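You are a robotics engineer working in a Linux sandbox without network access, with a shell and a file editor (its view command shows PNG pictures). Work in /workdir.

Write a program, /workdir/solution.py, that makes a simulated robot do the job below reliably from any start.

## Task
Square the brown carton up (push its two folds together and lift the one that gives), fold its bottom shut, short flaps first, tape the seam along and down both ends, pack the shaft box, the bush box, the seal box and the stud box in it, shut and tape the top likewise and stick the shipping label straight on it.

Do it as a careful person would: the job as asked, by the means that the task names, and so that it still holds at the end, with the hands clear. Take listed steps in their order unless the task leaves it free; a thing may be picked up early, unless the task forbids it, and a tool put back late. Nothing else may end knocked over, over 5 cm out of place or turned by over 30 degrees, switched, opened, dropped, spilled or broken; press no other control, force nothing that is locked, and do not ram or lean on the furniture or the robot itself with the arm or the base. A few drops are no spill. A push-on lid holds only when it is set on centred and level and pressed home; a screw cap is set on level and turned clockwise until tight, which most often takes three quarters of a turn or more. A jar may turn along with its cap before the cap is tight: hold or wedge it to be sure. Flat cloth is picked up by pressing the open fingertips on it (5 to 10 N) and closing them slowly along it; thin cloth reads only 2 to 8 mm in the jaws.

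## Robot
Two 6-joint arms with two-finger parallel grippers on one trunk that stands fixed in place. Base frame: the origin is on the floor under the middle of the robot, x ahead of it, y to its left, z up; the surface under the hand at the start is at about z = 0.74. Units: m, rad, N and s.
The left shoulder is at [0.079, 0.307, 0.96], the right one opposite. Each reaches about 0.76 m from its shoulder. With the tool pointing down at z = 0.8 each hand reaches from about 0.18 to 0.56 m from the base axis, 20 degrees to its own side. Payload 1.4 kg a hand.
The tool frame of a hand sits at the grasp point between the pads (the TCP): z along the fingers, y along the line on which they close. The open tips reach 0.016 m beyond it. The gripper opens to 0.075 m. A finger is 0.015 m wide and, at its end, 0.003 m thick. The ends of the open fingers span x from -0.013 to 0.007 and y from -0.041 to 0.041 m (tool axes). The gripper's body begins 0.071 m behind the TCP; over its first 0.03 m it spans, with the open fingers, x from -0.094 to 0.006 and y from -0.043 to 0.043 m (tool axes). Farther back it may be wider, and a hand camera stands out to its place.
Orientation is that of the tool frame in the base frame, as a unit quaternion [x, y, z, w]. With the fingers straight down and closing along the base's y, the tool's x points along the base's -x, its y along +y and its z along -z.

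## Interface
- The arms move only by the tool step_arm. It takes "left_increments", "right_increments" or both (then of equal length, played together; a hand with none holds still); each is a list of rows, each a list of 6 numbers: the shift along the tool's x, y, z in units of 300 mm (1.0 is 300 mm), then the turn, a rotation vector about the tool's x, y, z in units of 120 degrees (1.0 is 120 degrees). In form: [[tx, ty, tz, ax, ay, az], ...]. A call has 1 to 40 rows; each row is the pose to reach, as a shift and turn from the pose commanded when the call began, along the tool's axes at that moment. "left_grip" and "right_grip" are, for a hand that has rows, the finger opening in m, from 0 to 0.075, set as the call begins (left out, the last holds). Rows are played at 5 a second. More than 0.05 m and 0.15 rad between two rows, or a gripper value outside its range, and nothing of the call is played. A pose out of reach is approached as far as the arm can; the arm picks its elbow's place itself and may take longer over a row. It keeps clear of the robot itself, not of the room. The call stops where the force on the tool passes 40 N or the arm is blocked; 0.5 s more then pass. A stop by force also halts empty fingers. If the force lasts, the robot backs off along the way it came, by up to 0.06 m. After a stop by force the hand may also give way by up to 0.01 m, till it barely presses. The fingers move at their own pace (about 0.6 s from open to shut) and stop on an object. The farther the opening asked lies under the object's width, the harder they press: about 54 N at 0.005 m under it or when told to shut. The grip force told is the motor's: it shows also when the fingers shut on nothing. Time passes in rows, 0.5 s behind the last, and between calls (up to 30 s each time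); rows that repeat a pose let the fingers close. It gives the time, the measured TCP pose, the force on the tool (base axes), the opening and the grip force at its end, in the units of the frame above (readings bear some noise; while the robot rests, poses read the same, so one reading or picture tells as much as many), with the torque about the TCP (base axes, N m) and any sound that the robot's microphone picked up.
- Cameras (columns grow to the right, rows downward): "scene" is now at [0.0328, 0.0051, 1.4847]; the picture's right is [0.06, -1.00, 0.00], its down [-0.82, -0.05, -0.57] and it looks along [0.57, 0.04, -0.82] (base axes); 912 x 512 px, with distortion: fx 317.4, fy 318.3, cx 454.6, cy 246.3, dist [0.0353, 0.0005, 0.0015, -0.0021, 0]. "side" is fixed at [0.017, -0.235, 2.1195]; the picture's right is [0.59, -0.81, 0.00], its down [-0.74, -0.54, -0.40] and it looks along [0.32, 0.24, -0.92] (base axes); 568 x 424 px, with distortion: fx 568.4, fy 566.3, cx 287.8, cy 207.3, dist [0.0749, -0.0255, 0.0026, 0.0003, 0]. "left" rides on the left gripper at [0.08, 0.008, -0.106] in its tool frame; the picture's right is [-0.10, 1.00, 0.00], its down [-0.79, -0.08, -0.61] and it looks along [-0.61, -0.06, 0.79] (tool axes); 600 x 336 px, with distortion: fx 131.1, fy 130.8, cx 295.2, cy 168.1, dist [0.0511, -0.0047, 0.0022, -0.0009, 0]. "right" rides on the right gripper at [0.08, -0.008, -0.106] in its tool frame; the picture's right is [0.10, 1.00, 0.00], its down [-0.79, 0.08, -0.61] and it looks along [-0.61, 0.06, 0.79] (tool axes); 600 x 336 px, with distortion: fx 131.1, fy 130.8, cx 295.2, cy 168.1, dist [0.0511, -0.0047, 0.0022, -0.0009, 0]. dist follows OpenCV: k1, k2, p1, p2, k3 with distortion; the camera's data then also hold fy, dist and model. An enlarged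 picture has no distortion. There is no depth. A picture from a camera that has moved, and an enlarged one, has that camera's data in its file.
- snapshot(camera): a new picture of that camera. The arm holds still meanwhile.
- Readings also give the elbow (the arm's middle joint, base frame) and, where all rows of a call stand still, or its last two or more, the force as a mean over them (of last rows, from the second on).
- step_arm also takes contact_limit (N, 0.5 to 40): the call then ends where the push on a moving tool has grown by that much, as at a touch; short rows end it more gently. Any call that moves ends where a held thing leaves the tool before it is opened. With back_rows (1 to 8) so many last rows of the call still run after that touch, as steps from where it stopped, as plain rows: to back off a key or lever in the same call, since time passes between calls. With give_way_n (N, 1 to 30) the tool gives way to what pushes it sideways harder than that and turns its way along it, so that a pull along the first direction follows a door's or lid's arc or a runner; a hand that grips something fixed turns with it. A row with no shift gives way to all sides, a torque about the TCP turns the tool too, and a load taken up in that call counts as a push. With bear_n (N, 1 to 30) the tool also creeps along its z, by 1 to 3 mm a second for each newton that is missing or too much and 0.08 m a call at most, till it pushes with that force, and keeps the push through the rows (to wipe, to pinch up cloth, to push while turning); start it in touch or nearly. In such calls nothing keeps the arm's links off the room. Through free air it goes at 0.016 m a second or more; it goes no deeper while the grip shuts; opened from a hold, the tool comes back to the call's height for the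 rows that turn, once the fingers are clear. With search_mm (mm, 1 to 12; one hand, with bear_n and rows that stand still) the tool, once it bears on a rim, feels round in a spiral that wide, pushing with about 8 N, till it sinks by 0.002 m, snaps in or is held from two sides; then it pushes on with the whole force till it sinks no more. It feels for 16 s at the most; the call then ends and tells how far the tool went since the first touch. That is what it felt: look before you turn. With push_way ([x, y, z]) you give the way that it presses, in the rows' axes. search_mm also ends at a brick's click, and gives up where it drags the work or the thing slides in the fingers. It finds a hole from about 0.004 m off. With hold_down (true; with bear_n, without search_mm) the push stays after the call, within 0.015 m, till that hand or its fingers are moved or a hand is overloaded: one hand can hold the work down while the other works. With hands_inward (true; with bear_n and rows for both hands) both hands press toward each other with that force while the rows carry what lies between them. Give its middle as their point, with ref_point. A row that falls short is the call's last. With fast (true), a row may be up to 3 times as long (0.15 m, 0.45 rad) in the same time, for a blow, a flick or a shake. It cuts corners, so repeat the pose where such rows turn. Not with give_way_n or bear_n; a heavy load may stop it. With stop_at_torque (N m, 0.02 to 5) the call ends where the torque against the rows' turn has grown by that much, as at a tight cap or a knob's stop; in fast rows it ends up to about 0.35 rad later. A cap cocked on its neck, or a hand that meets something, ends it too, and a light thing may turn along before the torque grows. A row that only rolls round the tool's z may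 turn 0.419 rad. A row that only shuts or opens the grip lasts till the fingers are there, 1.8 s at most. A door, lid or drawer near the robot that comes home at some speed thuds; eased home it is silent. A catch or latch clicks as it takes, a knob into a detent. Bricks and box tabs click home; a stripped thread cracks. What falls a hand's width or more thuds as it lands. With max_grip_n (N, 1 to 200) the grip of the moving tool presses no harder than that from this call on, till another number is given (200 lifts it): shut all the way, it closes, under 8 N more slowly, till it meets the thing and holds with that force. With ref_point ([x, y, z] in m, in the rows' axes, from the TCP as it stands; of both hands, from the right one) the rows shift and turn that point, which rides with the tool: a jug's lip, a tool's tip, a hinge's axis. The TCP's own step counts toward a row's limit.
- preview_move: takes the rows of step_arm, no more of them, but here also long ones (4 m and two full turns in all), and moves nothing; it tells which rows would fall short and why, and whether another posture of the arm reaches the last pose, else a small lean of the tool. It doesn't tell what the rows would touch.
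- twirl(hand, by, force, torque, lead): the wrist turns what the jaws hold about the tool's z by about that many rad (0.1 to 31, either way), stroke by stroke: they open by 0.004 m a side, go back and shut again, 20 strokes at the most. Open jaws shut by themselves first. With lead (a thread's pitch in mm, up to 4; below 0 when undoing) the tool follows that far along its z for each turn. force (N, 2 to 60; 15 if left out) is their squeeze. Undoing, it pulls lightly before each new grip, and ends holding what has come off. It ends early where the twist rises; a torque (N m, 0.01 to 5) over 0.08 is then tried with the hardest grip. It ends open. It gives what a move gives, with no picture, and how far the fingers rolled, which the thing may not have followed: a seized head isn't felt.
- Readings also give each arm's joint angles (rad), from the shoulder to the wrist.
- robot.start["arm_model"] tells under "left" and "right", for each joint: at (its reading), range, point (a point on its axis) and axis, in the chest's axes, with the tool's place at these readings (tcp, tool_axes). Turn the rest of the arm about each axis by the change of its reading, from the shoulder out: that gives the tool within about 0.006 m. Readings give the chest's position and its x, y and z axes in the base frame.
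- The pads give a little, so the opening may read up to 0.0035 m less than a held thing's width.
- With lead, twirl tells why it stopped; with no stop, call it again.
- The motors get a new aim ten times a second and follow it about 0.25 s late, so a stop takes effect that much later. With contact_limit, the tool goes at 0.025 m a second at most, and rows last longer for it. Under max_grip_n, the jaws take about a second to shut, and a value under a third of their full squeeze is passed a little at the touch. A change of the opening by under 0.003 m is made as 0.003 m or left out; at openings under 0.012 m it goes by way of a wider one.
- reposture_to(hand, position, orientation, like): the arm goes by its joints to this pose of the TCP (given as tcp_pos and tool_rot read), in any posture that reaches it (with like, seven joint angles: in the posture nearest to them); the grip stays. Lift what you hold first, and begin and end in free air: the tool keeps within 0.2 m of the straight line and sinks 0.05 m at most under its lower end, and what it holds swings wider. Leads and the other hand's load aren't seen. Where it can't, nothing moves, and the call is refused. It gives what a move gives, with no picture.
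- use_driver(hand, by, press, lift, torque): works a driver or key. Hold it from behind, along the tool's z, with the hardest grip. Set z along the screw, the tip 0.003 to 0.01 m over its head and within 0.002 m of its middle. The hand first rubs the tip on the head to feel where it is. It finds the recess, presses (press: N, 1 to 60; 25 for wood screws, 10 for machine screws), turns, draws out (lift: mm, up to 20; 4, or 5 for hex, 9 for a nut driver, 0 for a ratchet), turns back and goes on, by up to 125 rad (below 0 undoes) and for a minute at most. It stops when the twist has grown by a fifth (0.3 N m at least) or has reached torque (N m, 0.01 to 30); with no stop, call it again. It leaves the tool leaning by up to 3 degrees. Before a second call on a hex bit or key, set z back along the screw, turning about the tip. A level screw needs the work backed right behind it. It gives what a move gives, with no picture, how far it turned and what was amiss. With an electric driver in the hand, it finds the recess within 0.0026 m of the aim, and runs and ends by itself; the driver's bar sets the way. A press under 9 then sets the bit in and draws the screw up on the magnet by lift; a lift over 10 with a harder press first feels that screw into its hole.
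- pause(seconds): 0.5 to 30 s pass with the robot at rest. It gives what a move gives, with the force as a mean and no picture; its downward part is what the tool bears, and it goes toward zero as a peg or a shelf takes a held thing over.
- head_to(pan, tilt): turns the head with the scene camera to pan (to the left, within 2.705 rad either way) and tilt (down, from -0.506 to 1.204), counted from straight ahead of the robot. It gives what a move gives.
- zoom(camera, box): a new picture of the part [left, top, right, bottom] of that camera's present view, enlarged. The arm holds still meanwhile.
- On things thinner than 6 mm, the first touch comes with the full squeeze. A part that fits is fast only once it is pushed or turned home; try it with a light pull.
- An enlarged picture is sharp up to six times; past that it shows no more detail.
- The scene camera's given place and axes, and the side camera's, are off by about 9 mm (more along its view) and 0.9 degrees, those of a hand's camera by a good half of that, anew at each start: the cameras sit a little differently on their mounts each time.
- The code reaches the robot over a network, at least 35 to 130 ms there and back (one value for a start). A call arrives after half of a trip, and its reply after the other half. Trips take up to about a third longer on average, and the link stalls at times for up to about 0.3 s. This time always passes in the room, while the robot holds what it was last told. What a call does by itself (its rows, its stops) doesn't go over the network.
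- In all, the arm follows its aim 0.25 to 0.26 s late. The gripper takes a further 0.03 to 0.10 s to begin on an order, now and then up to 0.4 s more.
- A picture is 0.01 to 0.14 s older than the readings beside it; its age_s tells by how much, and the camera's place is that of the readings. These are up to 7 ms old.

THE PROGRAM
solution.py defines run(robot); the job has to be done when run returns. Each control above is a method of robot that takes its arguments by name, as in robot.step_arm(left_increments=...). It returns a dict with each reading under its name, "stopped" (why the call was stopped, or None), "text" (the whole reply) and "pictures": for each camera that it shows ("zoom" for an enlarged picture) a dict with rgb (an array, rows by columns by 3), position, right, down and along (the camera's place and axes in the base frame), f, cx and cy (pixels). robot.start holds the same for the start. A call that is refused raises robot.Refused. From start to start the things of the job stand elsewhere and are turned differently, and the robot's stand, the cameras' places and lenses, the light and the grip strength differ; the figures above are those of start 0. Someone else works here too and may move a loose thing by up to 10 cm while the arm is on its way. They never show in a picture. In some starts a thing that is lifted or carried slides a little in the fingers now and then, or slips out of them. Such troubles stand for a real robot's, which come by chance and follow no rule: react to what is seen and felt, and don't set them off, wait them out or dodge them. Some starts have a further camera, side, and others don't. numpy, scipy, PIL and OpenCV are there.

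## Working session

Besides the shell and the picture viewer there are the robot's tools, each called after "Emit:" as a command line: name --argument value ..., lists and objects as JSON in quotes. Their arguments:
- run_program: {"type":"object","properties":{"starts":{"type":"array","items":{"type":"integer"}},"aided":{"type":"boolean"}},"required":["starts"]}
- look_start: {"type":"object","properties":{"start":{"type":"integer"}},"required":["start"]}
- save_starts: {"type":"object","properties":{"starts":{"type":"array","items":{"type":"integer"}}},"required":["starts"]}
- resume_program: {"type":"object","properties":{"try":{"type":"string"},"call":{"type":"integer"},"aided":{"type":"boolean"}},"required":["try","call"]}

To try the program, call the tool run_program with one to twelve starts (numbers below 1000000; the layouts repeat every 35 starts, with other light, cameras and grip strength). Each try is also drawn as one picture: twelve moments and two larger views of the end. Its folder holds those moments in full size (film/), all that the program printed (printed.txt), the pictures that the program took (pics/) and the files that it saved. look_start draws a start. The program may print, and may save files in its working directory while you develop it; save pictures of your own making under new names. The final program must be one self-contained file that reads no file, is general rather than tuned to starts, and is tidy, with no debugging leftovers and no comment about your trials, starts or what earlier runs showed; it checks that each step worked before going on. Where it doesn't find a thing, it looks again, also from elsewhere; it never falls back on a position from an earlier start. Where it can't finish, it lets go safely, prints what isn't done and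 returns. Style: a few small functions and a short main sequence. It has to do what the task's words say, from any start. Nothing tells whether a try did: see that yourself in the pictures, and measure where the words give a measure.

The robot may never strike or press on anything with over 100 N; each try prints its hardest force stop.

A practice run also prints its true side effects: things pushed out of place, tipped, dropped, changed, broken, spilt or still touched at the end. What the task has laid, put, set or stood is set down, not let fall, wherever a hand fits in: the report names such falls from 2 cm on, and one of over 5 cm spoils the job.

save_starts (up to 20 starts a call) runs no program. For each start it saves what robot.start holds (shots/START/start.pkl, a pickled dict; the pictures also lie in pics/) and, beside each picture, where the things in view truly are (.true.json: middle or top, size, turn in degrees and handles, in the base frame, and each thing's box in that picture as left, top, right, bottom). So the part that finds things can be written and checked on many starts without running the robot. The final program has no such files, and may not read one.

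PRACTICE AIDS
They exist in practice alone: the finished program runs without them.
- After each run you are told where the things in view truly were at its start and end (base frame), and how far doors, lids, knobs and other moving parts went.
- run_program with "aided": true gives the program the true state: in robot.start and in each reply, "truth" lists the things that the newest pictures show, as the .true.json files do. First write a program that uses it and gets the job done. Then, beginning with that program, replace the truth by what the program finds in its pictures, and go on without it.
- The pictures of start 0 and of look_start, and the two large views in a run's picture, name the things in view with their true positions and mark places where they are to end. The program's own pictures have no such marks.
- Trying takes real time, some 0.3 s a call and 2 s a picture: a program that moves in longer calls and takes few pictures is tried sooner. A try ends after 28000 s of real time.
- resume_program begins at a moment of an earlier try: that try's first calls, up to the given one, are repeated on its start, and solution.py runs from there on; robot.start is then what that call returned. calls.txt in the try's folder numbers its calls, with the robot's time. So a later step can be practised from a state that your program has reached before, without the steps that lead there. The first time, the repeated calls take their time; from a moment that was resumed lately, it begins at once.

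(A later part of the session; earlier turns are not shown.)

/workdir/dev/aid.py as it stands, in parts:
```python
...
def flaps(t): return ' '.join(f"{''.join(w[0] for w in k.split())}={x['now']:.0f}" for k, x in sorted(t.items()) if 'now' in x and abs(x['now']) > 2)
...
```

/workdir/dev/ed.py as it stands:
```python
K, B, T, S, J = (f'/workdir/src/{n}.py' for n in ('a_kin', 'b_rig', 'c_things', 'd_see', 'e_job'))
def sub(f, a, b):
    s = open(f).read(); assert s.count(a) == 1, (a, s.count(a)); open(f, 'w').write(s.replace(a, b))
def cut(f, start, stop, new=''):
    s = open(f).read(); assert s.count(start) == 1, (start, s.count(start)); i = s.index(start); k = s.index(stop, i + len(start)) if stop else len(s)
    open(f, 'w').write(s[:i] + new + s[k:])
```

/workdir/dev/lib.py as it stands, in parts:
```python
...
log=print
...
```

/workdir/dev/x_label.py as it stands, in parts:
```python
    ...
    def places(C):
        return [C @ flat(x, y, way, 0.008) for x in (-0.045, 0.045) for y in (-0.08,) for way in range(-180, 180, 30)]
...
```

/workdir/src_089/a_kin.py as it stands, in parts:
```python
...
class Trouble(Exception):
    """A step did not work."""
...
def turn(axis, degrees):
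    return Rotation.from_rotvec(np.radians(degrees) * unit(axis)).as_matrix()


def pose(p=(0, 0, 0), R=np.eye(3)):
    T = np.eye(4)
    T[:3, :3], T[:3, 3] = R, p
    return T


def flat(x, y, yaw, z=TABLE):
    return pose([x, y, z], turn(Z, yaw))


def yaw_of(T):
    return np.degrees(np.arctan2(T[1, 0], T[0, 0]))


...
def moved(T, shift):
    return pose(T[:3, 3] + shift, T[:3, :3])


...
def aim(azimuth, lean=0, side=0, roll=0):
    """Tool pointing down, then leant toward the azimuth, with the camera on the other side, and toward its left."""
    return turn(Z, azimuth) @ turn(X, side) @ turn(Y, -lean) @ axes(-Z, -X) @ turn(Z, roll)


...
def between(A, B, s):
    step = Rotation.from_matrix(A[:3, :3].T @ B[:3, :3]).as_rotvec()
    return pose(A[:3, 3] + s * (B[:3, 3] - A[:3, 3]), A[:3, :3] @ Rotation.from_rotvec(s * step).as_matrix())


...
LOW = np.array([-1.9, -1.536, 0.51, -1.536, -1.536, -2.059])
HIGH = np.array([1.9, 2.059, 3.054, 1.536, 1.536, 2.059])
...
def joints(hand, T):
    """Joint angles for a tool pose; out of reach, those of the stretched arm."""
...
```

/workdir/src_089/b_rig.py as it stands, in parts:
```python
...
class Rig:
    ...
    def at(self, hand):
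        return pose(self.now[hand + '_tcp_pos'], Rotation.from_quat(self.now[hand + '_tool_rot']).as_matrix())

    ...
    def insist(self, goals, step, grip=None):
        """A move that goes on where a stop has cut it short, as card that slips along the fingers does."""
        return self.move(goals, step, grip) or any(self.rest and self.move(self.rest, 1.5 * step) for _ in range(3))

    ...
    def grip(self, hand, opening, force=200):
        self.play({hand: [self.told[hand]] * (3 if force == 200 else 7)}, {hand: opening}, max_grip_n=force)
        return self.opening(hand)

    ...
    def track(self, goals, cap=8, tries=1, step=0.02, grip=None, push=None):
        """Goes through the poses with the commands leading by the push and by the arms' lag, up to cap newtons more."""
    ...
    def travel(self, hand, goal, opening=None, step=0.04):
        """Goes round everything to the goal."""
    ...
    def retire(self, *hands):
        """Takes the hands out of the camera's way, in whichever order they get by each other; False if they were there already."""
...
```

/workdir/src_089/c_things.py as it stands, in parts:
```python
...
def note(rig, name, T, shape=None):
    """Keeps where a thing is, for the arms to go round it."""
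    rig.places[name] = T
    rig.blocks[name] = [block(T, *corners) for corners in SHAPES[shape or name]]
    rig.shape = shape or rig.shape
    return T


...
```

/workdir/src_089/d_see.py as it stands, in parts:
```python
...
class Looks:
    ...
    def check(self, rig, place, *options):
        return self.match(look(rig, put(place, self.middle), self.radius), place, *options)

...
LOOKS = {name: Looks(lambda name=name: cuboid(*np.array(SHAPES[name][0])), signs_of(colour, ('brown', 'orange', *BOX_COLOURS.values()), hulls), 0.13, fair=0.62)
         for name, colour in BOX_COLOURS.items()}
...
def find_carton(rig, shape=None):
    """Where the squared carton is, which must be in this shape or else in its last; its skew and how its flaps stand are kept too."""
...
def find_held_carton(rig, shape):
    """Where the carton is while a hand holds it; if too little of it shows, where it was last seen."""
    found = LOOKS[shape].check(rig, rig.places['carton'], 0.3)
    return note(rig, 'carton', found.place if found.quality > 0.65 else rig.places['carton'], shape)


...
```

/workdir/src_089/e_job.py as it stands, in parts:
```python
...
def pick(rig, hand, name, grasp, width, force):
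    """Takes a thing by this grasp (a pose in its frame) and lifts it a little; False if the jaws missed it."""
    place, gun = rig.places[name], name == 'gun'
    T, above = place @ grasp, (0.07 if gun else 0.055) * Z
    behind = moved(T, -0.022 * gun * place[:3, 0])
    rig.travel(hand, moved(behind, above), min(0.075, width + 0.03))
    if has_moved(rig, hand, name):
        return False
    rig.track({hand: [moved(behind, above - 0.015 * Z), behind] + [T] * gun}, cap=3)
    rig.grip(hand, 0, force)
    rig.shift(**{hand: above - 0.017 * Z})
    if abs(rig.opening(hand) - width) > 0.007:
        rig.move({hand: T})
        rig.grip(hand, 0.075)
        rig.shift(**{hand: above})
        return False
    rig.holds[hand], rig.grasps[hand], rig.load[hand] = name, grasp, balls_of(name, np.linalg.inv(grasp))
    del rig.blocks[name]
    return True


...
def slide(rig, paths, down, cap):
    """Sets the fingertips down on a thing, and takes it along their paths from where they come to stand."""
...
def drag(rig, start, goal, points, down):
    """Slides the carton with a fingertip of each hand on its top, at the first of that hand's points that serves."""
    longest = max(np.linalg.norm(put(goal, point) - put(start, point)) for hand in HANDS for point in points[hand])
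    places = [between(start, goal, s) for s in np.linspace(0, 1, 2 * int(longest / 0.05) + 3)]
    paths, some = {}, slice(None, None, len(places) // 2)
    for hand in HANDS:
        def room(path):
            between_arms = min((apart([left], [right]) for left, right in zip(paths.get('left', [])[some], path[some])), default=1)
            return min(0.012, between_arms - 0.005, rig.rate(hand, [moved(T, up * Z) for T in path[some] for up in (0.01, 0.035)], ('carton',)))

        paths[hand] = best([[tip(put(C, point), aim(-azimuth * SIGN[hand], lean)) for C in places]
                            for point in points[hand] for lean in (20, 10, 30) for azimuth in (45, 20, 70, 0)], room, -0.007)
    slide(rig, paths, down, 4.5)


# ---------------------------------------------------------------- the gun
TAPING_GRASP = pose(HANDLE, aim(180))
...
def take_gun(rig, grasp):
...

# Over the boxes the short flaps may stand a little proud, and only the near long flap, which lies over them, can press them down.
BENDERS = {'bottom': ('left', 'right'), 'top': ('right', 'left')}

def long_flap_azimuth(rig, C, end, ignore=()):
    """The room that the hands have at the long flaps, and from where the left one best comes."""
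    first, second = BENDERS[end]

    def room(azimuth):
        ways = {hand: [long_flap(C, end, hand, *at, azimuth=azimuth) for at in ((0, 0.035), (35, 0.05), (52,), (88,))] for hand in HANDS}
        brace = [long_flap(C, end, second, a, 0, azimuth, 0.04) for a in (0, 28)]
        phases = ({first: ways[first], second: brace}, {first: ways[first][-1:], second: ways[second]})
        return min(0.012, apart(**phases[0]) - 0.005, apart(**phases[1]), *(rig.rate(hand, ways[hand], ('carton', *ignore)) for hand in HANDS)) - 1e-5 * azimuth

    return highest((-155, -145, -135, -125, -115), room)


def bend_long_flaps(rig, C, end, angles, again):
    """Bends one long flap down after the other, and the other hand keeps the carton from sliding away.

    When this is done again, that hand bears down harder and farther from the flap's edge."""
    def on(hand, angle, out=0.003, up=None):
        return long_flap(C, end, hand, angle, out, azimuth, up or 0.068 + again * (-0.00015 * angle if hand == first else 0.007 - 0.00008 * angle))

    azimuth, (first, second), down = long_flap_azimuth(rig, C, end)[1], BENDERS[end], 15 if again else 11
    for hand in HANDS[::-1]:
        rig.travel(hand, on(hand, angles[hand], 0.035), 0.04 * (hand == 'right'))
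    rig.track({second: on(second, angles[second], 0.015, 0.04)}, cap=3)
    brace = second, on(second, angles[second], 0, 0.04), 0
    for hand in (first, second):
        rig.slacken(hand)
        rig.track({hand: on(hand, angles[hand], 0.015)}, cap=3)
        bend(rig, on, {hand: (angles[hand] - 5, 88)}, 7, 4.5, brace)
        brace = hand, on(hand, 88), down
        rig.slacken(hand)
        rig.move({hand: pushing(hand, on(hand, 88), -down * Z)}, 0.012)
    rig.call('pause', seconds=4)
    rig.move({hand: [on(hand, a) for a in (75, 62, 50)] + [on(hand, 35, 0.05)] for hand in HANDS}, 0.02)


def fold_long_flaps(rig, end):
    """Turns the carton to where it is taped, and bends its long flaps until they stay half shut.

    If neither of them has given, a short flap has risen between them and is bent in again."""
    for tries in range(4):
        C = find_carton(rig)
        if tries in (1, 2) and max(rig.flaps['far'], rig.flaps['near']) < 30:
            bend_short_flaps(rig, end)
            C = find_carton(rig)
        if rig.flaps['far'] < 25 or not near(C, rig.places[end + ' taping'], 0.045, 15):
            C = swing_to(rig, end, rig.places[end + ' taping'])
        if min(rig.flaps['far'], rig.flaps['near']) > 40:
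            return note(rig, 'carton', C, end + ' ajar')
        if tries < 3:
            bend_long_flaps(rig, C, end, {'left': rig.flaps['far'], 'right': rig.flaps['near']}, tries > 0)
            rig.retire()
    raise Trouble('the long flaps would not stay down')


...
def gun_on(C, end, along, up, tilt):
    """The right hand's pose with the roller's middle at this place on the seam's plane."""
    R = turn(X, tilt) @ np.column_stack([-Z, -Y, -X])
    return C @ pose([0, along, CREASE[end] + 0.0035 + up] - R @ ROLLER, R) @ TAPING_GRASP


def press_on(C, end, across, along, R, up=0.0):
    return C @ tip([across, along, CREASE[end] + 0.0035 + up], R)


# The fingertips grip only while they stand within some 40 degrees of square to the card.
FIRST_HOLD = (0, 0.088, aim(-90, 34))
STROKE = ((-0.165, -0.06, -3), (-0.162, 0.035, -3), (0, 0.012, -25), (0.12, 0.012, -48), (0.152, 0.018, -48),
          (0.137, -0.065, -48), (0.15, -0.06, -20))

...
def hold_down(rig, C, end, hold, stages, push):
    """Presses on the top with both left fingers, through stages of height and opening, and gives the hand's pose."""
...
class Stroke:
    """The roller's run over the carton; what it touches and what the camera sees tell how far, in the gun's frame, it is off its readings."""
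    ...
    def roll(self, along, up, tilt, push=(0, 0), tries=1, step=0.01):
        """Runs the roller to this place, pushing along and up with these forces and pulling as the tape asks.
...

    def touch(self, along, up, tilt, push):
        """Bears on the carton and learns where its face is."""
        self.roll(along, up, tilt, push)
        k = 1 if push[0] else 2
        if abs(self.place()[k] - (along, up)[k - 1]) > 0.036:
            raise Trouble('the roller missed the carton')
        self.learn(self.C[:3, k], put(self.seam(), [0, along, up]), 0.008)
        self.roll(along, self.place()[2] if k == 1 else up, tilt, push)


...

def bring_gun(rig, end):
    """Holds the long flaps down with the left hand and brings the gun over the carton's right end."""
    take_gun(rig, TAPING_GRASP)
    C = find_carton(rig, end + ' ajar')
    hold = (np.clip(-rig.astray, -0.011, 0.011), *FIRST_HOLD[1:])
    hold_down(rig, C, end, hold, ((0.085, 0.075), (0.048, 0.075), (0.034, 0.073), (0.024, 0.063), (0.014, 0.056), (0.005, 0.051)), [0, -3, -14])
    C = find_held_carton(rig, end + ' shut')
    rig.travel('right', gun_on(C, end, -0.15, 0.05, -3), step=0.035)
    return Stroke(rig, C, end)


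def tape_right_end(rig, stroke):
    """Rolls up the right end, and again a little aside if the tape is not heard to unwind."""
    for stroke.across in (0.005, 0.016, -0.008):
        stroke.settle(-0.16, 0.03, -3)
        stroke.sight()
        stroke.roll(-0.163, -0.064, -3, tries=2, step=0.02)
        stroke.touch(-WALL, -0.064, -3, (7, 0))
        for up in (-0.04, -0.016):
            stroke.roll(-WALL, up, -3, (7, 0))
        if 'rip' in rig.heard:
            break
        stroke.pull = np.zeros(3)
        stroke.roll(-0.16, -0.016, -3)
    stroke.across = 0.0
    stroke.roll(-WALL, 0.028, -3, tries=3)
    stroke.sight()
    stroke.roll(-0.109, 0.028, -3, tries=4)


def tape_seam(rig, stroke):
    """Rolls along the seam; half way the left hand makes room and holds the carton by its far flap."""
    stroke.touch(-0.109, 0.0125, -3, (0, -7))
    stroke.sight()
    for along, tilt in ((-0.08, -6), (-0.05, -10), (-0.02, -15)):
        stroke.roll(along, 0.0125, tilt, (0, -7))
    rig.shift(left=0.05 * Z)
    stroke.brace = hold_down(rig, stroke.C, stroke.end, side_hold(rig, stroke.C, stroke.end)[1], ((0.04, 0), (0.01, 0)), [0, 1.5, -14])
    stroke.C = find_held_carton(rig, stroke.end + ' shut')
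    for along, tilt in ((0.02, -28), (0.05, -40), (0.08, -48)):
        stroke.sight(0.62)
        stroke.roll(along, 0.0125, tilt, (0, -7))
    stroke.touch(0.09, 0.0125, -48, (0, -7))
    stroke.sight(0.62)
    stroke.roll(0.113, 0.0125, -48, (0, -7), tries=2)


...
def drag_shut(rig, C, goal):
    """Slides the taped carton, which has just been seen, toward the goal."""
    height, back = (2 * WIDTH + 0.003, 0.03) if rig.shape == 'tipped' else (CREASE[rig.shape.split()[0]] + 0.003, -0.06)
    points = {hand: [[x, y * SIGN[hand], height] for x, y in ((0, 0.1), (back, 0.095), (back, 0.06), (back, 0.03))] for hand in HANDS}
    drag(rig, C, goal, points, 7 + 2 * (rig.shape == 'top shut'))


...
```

```bash
cd /workdir; cat > /tmp/e2.py <<'E'
exec(open('/workdir/dev/ed.py').read())
# order of the long flaps
cut(J, "# Over the boxes the short flaps may stand a little proud", "def long_flap_azimuth", "")
sub(J, '''def long_flap_azimuth(rig, C, end, ignore=()):
    """The room that the hands have at the long flaps, and from where the left one best comes."""
    first, second = BENDERS[end]

''', '''def long_flap_azimuth(rig, C, end, ignore=(), first='left', second='right'):
    """The room that the hands have at the long flaps, and from where the left one best comes."""
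''')
sub(J, '''def bend_long_flaps(rig, C, end, angles, again):
    """Bends one long flap down after the other, and the other hand keeps the carton from sliding away.

    When this is done again, that hand bears down harder and farther from the flap's edge."""''', '''def bend_long_flaps(rig, C, end, angles, tries):
    """Bends one long flap down after the other, and the other hand keeps the carton from sliding away.

    When this is done again, that hand bears down harder and farther from the flap's edge. If over the boxes the far flap
    keeps catching on a short one, the near flap goes first, which presses the short ones down."""''')
sub(J, "    azimuth, (first, second), down = long_flap_azimuth(rig, C, end)[1], BENDERS[end], 15 if again else 11\n",
       "    first, second = ('right', 'left') if end == 'top' and tries > 1 and angles['left'] < 30 else ('left', 'right')\n"
       "    azimuth, again = long_flap_azimuth(rig, C, end, (), first, second)[1], tries > 0\n    down = 15 if again else 11\n")
sub(J, "'right': rig.flaps['near']}, tries > 0)", "'right': rig.flaps['near']}, tries)")
# the roller comes straight down before it bears
sub(J, '''    def touch(self, along, up, tilt, push):''', '''    def feel(self, *at):
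        """Goes toward a place that may lie inside the carton, without pulling any harder for falling short."""
        pull = self.pull.copy()
        self.roll(*at)
        self.pull = pull

    def touch(self, along, up, tilt, push):''')
sub(J, "    stroke.touch(-0.109, 0.0125, -3, (0, -7))\n", "    stroke.feel(-0.109, 0, -3)\n    stroke.touch(-0.109, 0.0125, -3, (0, -7))\n")
# where a dragged carton is looked for
sub(J, "    slide(rig, paths, down, 4.5)\n", "    slide(rig, paths, down, 4.5)\n    rig.places['carton'] = between(start, goal, 0.9)\n")
sub(J, "    drag(rig, C, goal, points, 7 + 2", "    drag(rig, C @ pose(R=turn(Z, 180 * (yaw_of(C) > yaw_of(goal) + 90))), goal, points, 7 + 2")
# the hold on the long flaps is checked
cut(J, "def bring_gun(rig, end):", "def tape_right_end", '''def hold_flaps(rig, end):
    """Presses a long flap down with each left fingertip; the near flap, which stays in sight, tells if one has gone between them."""
    across = np.clip(-rig.astray, -0.011, 0.011)
    for _ in range(3):
        C = find_carton(rig, end + ' ajar')
        hold_down(rig, C, end, (across, *FIRST_HOLD[1:]), CLOSING, [0, -3, -14])
        seen = LOOKS[end + ' ajar'].check(rig, C, 0.3)
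        if seen.quality < 0.65 or seen.bends[-1] > 77:
            return note(rig, 'carton', seen.place if seen.quality > 0.65 else C, end + ' shut')
        log('REHOLD', seen.bends)
        across += 0.009 if seen.bends[-1] > 65 else -0.009
        rig.insist({'left': press_on(C, end, across, *FIRST_HOLD[1:], CLOSING[0][0])}, 0.015)
        rig.retire('left')
    raise Trouble('the long flaps could not be held down')


def bring_gun(rig, end):
    """Holds the long flaps down with the left hand and brings the gun over the carton's right end."""
    take_gun(rig, TAPING_GRASP)
    hold_flaps(rig, end)
    C = find_held_carton(rig, end + ' shut')
    rig.travel('right', gun_on(C, end, -0.15, 0.05, -3), step=0.035)
    return Stroke(rig, C, end)


''')
sub(J, "            return note(rig, 'carton', seen.place if seen.quality > 0.65 else C, end + ' shut')\n", "            return\n")
sub(J, "FIRST_HOLD = (0, 0.088, aim(-90, 34))\n", "FIRST_HOLD = (0, 0.088, aim(-90, 34))\nCLOSING = ((0.085, 0.075), (0.048, 0.075), (0.034, 0.073), (0.024, 0.063), (0.014, 0.056), (0.005, 0.051))\n")
# a finger that lands on the thing
sub(J, '''    rig.track({hand: [moved(behind, above - 0.015 * Z), behind] + [T] * gun}, cap=3)
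    rig.grip(hand, 0, force)
''', '''    for aside in (0, 0, 0.012, -0.012):
        over, low = (moved(behind, aside * T[:3, 1] + up) for up in (above - 0.015 * Z, 0))
        rig.track({hand: [over, low]}, cap=3)
        if rig.at(hand)[2, 3] < low[2, 3] + 0.016:
            break
        log('LANDED', name, aside, rig.at(hand)[2, 3] - low[2, 3])
        rig.insist({hand: over})
        rig.grip(hand, 0.075)
    else:
        return False
    if gun:
        rig.track({hand: moved(T, aside * T[:3, 1])}, cap=3)
    rig.grip(hand, 0, force)
''')
sub(J, '''lifts it a little; False if the jaws missed it."""''', '''lifts it a little; False if the jaws missed it.

    If a finger comes down on the thing, the jaws open wide and then go a little aside."""''')
E
python3 /tmp/e2.py; grep -n "def insist" -A16 src/b_rig.py; grep -n "def track" -A26 src/b_rig.py; grep -n "def retire" -A26 src/b_rig.py; grep -n "def travel" -A42 src/b_rig.py; grep -n "def find_tube" -A12 src/d_see.py;  grep -n "def note" -A10 src/*.py | head -40
f(){ awk -v a=$2 -v b=$3 '$1>=a && $1<=b' runs/089_start$1/t.txt | sed 's/<[a-z_]* C/ C/; s/[a-z]*=[-0-9]* //g' | cut -c1-${4:-170}; }; f 192 430 436; f 192 401 401; f 183 355 355; f 164 189 189; f 170 161 161
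python3 - <<'E'
exec(open('/workdir/dev/lib.py').read())
for C in (flat(0.477,-0.028,65), flat(0.42,-0.09,53), flat(0.45,-0.055,57)):
    print([ (joints('right', gun_on(C,'bottom',*at)).round(2).tolist()) for at in STROKE[3:6]])
print(LOW, HIGH)
E
# heights at which picks ended
cat runs/08[89]*/t.txt | grep -A0 "grip<pick" | sed 's/.*\(take_gun\|take_box\|carry_box\).* [LR]\[[-0-9]*, [-0-9]*, \([-0-9]*\)\].*o\([0-9]*\) .*/\1 \3 \2/' | awk '{k=$1" "int(($2+2)/4)*4; if(!(k in n)){lo[k]=99;hi[k]=-99}; n[k]++; if($3<lo[k])lo[k]=$3; if($3>hi[k])hi[k]=$3} END{for(k in n) print k,n[k],lo[k],hi[k]}' | sort | head -30; grep -n "^BOXES\|HANDLE" src/c_things.py
```

```text
70:    def insist(self, goals, step, grip=None):
71-        """A move that goes on where a stop has cut it short, as card that slips along the fingers does."""
72-        return self.move(goals, step, grip) or any(self.rest and self.move(self.rest, 1.5 * step) for _ in range(3))
73-
74-    def move(self, goals, step=0.025, grip=None, wait=0, **options):
75-        """Straight moves through the poses that goals gives for each hand, the hands in step."""
76-        goals = {hand: [self.told[hand]] + [within(hand, T) for T in np.reshape(poses, (-1, 4, 4))] for hand, poses in goals.items()}
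77-        rows = {hand: [] for hand in goals}
78-        for legs in zip(*(zip(poses, poses[1:]) for poses in goals.values())):
79-            count = int(max(max(d / step, a / min(0.12, 6 * step)) for d, a in (gap(*leg) for leg in legs))) + 1
80-            for hand, leg in zip(goals, legs):
81-                rows[hand] += [between(*leg, (i + 1) / count) for i in range(count)]
82-        return self.play({hand: poses + poses[-1:] * wait for hand, poses in rows.items()}, grip, **options)
83-
84-    def shift(self, step=0.02, **shifts):
85-        """Moves hands from where they truly are, which ends any push."""
86-        self.slacken(*shifts)
97:    def track(self, goals, cap=8, tries=1, step=0.02, grip=None, push=None):
98-        """Goes through the poses with the commands leading by the push and by the arms' lag, up to cap newtons more."""
99-        for poses in zip(*(np.reshape(poses, (-1, 4, 4)) for poses in goals.values())):
100-            aims = {hand: within(hand, T) for hand, T in zip(goals, poses)}
101-            for _ in range(tries):
102-                self.move({hand: leading(hand, T, self.lead[hand] + lead_for(hand, T, (push or {}).get(hand, 0 * Z))) for hand, T in aims.items()}, step, grip)
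103-                for hand, T in aims.items():
104-                    lead = self.lead[hand] + joints(hand, T) - joints(hand, self.at(hand))
105-                    self.lead[hand] = lead * min(1, cap / (np.linalg.norm(force_of(hand, T, lead)) + 1e-9))
106-                if max(gap(self.at(hand), T)[0] for hand, T in aims.items()) < 0.003:
107-                    break
108-
109-    def riding(self, hand, opening=None):
110-        return np.vstack([hand_balls(self.opening(hand) if opening is None else opening), self.load[hand]])
111-
112-    def obstacles(self, ignore=()):
113-        return BODY + [b for name, blocks in self.blocks.items() if name not in ignore for b in blocks]
114-
115-    def rate(self, hand, poses, ignore=(), opening=0.0, load=NOTHING):
116-        """Least room to spare over these poses, in m; a tenth of a radian in a joint counts as 0.01, an overlap threefold."""
117-        q = np.array([joints(hand, T) for T in np.reshape(poses, (-1, 4, 4))])
118-        spare = 0.1 * min((q - LOW).min(), (HIGH - q).min())
119-        if spare < -0.012:
120-            return spare
121-        room = clearance(arm_balls(hand, q, np.vstack([hand_balls(opening), load])), self.obstacles(ignore)).min()
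122-        return min(spare, room, 3 * room)
123-
167:    def retire(self, *hands):
168-        """Takes the hands out of the camera's way, in whichever order they get by each other; False if they were there already."""
169-        away = [hand for hand in hands or HANDS if gap(self.at(hand), ASIDE[hand])[0] > 0.03]
170-        try:
171-            for hand in away:
172-                self.travel(hand, ASIDE[hand])
173-        except Trouble:
174-            for hand in away[::-1]:
175-                self.travel(hand, ASIDE[hand])
176-        return bool(away)
177-
178-    def withdraw(self):
179-        """Lifts both hands off whatever they touch and takes them aside."""
180-        for hand in HANDS:
181-            if self.at(hand)[2, 3] < 0.98:
182-                self.shift(**{hand: 0.05 * Z})
183-        self.retire()
184-
185-
186-def highest(options, score):
187-    """The highest score among the options, and the first option that has it."""
188-    return max(((score(option), option) for option in options), key=lambda pair: pair[0], default=(-1, None))
189-
190-
191-def best(options, score, least=0.002):
192-    """The option with the highest score, which must be this high at least."""
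193-    top, choice = highest(options, score)
145:    def travel(self, hand, goal, opening=None, step=0.04):
146-        """Goes round everything to the goal."""
147-        if gap(within(hand, goal), goal)[1] > 0.35:
148-            raise Trouble('a place is out of reach')
149-        goal, other = within(hand, goal), HANDS[hand == 'left']
150-        others = arm_balls(other, joints(other, self.at(other)), self.riding(other))[0]
151-        riding = np.vstack([self.riding(hand), self.riding(hand, opening)])
152-        self.slacken(hand)
153-        for extra in (0, 0.02, 0.04):
154-            if hand in self.adrift:
155-                self.anchor(hand)
156-            blocks = self.obstacles() + [(T, half + extra) for T, half in BODY]
157-            q, rows = joints(hand, self.told[hand]), []
158-            for via in route(q, joints(hand, goal), lambda q: clearance(arm_balls(hand, q, riding), blocks, others + [0, 0, 0, extra])):
159-                probe = chain(hand, np.linspace(q, via, 21))[1]
160-                count = int(20 * max(max(d / step, a / 0.13) for d, a in map(gap, probe, probe[1:]))) + 1
161-                rows += list(chain(hand, np.linspace(q, via, count + 1)[1:])[1]) + [probe[-1]]
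162-                q = via
163-            if self.play({hand: rows}, None if opening is None else {hand: opening}) or gap(self.at(hand), goal)[0] < 0.015:
164-                return
165-        raise Trouble('an arm was stopped on its way')
166-
167-    def retire(self, *hands):
168-        """Takes the hands out of the camera's way, in whichever order they get by each other; False if they were there already."""
169-        away = [hand for hand in hands or HANDS if gap(self.at(hand), ASIDE[hand])[0] > 0.03]
170-        try:
171-            for hand in away:
172-                self.travel(hand, ASIDE[hand])
173-        except Trouble:
174-            for hand in away[::-1]:
175-                self.travel(hand, ASIDE[hand])
176-        return bool(away)
177-
178-    def withdraw(self):
179-        """Lifts both hands off whatever they touch and takes them aside."""
180-        for hand in HANDS:
181-            if self.at(hand)[2, 3] < 0.98:
182-                self.shift(**{hand: 0.05 * Z})
183-        self.retire()
184-
185-
186-def highest(options, score):
187-    """The highest score among the options, and the first option that has it."""
555:def find_tube(rig):
556-    """Where the carton lies on its long wall, and how far it is opened."""
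557-    C, (shear,) = LOOKS['tube'].search(rig, 'carton', rig.places.get('carton'))
558-    return note_tube(rig, C, shear)
559-
560-
561-def find_carton(rig, shape=None):
562-    """Where the squared carton is, which must be in this shape or else in its last; its skew and how its flaps stand are kept too."""
563-    C, bends = LOOKS[shape or rig.shape].search(rig, 'carton', rig.places['carton'])
564-    flaps = ('left', 'right', 'far', 'near')
565-    if not -50 < yaw_of(C) < 130:
566-        C, flaps = C @ pose(R=turn(Z, 180)), ('right', 'left', 'near', 'far')
567-    rig.skew, rig.flaps = bends[0], dict(zip(flaps, bends[1:]))
src/c_things.py:43:def note(rig, name, T, shape=None):
src/c_things.py-44-    """Keeps where a thing is, for the arms to go round it."""
src/c_things.py-45-    rig.places[name] = T
src/c_things.py-46-    rig.blocks[name] = [block(T, *corners) for corners in SHAPES[shape or name]]
src/c_things.py-47-    rig.shape = shape or rig.shape
src/c_things.py-48-    return T
src/c_things.py-49-
src/c_things.py-50-
src/c_things.py:51:def note_tube(rig, C, shear):
src/c_things.py-52-    """Keeps where the carton lies on its long wall, opened by this angle."""
src/c_things.py-53-    reach = 2 * WIDTH * turn(X, -shear) @ -Y
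src/c_things.py-54-    rig.places['carton'] = C
src/c_things.py-55-    rig.blocks['carton'] = [block(C, [-0.137, min(0, reach[1]) - LENGTH, 0], [0.137, max(0, reach[1]) + LENGTH, max(0.014, reach[2] + 0.005)])]
src/c_things.py-56-    return C, shear
430 757 track<slide C[415, 111, 792]/13/0 L[253, 200, 57]F[-3, 0, -5]o0 shaf[619, 365, 765]/110/0  
431 758 track<slide C[415, 111, 792]/13/0 L[240, 199, 57]F[-3, 0, -5]o0 shaf[614, 363, 765]/108/0  
432 760 track<slide C[414, 111, 792]/13/0 L[174, 200, 38]F[2, 1, -6]o0 shaf[573, 352, 766]/106/90  stopped in row 2 (left hand): the force on the tool passed its limit a
433 762 track<slide C[414, 111, 792]/13/0 L[213, 212, 33]F[3, 0, -6]o0 shaf[608, 362, 766]/99/90  
434 763 shift<slide C[415, 111, 792]/13/0 L[217, 210, 81]F[-2, 0, 2]o0   
401 703 turn_over<stand_upright C[414, 111, 792]/13/0 L[-14, 164, 86]F[2, 0, -1]o13 R[-3, -157, 87]F[0, -1, -1]o13   stopped in row 2 (left hand): the arm was blocked; th
355 652 travel<turn_over C[426, 92, 829]/12/90 L[31, 147, 96]F[0, -2, -1]o13   stopped in row 13 (left hand): the arm was blocked; the commanded pose
189 311 turn_over<turn_bottom_up C[407, 157, 829]/9/90 L[-20, 129, 98]F[2, -12, -2]o13 R[-22, -137, 98]F[1, 6, -1]o13   stopped in row 2 (left hand): the arm was blocked 
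161 279 turn_over<turn_bottom_up C[412, 148, 828]/9/90 L[-21, 133, 97]F[3, -12, -2]o13 R[-25, -131, 96]F[1, 4, -1]o13   stopped in row 2 (left hand): the arm was blocked;
[[1.17, -0.26, 2.44, -0.61, -0.04, -0.84], [1.29, -0.26, 2.41, -0.58, -0.16, -0.84], [1.24, -0.05, 2.63, -1.01, -0.1, -0.84]]
[[1.39, -0.32, 2.48, -0.59, -0.46, -0.84], [1.5, -0.26, 2.41, -0.58, -0.57, -0.84], [1.45, -0.07, 2.65, -1.01, -0.52, -0.84]]
[[1.29, -0.23, 2.42, -0.62, -0.3, -0.84], [1.4, -0.2, 2.37, -0.6, -0.41, -0.84], [1.35, -0.0, 2.59, -1.02, -0.36, -0.84]]
[-1.9   -1.536  0.51  -1.536 -1.536 -2.059] [1.9   2.059 3.054 1.536 1.536 2.059]
-- 0 279  -99
carry_box 32 17 2 5
carry_box 44 1 5 5
carry_box 48 28 1 8
carry_box 52 36 3 23
take_box 32 17 1 10
take_box 44 2 5 6
take_box 48 28 2 14
take_box 52 24 2 21
take_gun 0 10 43 49
take_gun 24 106 1 117
take_gun 76 11 21 154
8:BOXES = {'shaft box': (0.096, 0.052, 0.05), 'bush box': (0.072, 0.046, 0.034),
23:ROLLER, HANDLE = np.array([0.141, -0.05, 0.029]), np.array([-0.05, -0.0168, 0.025])
```

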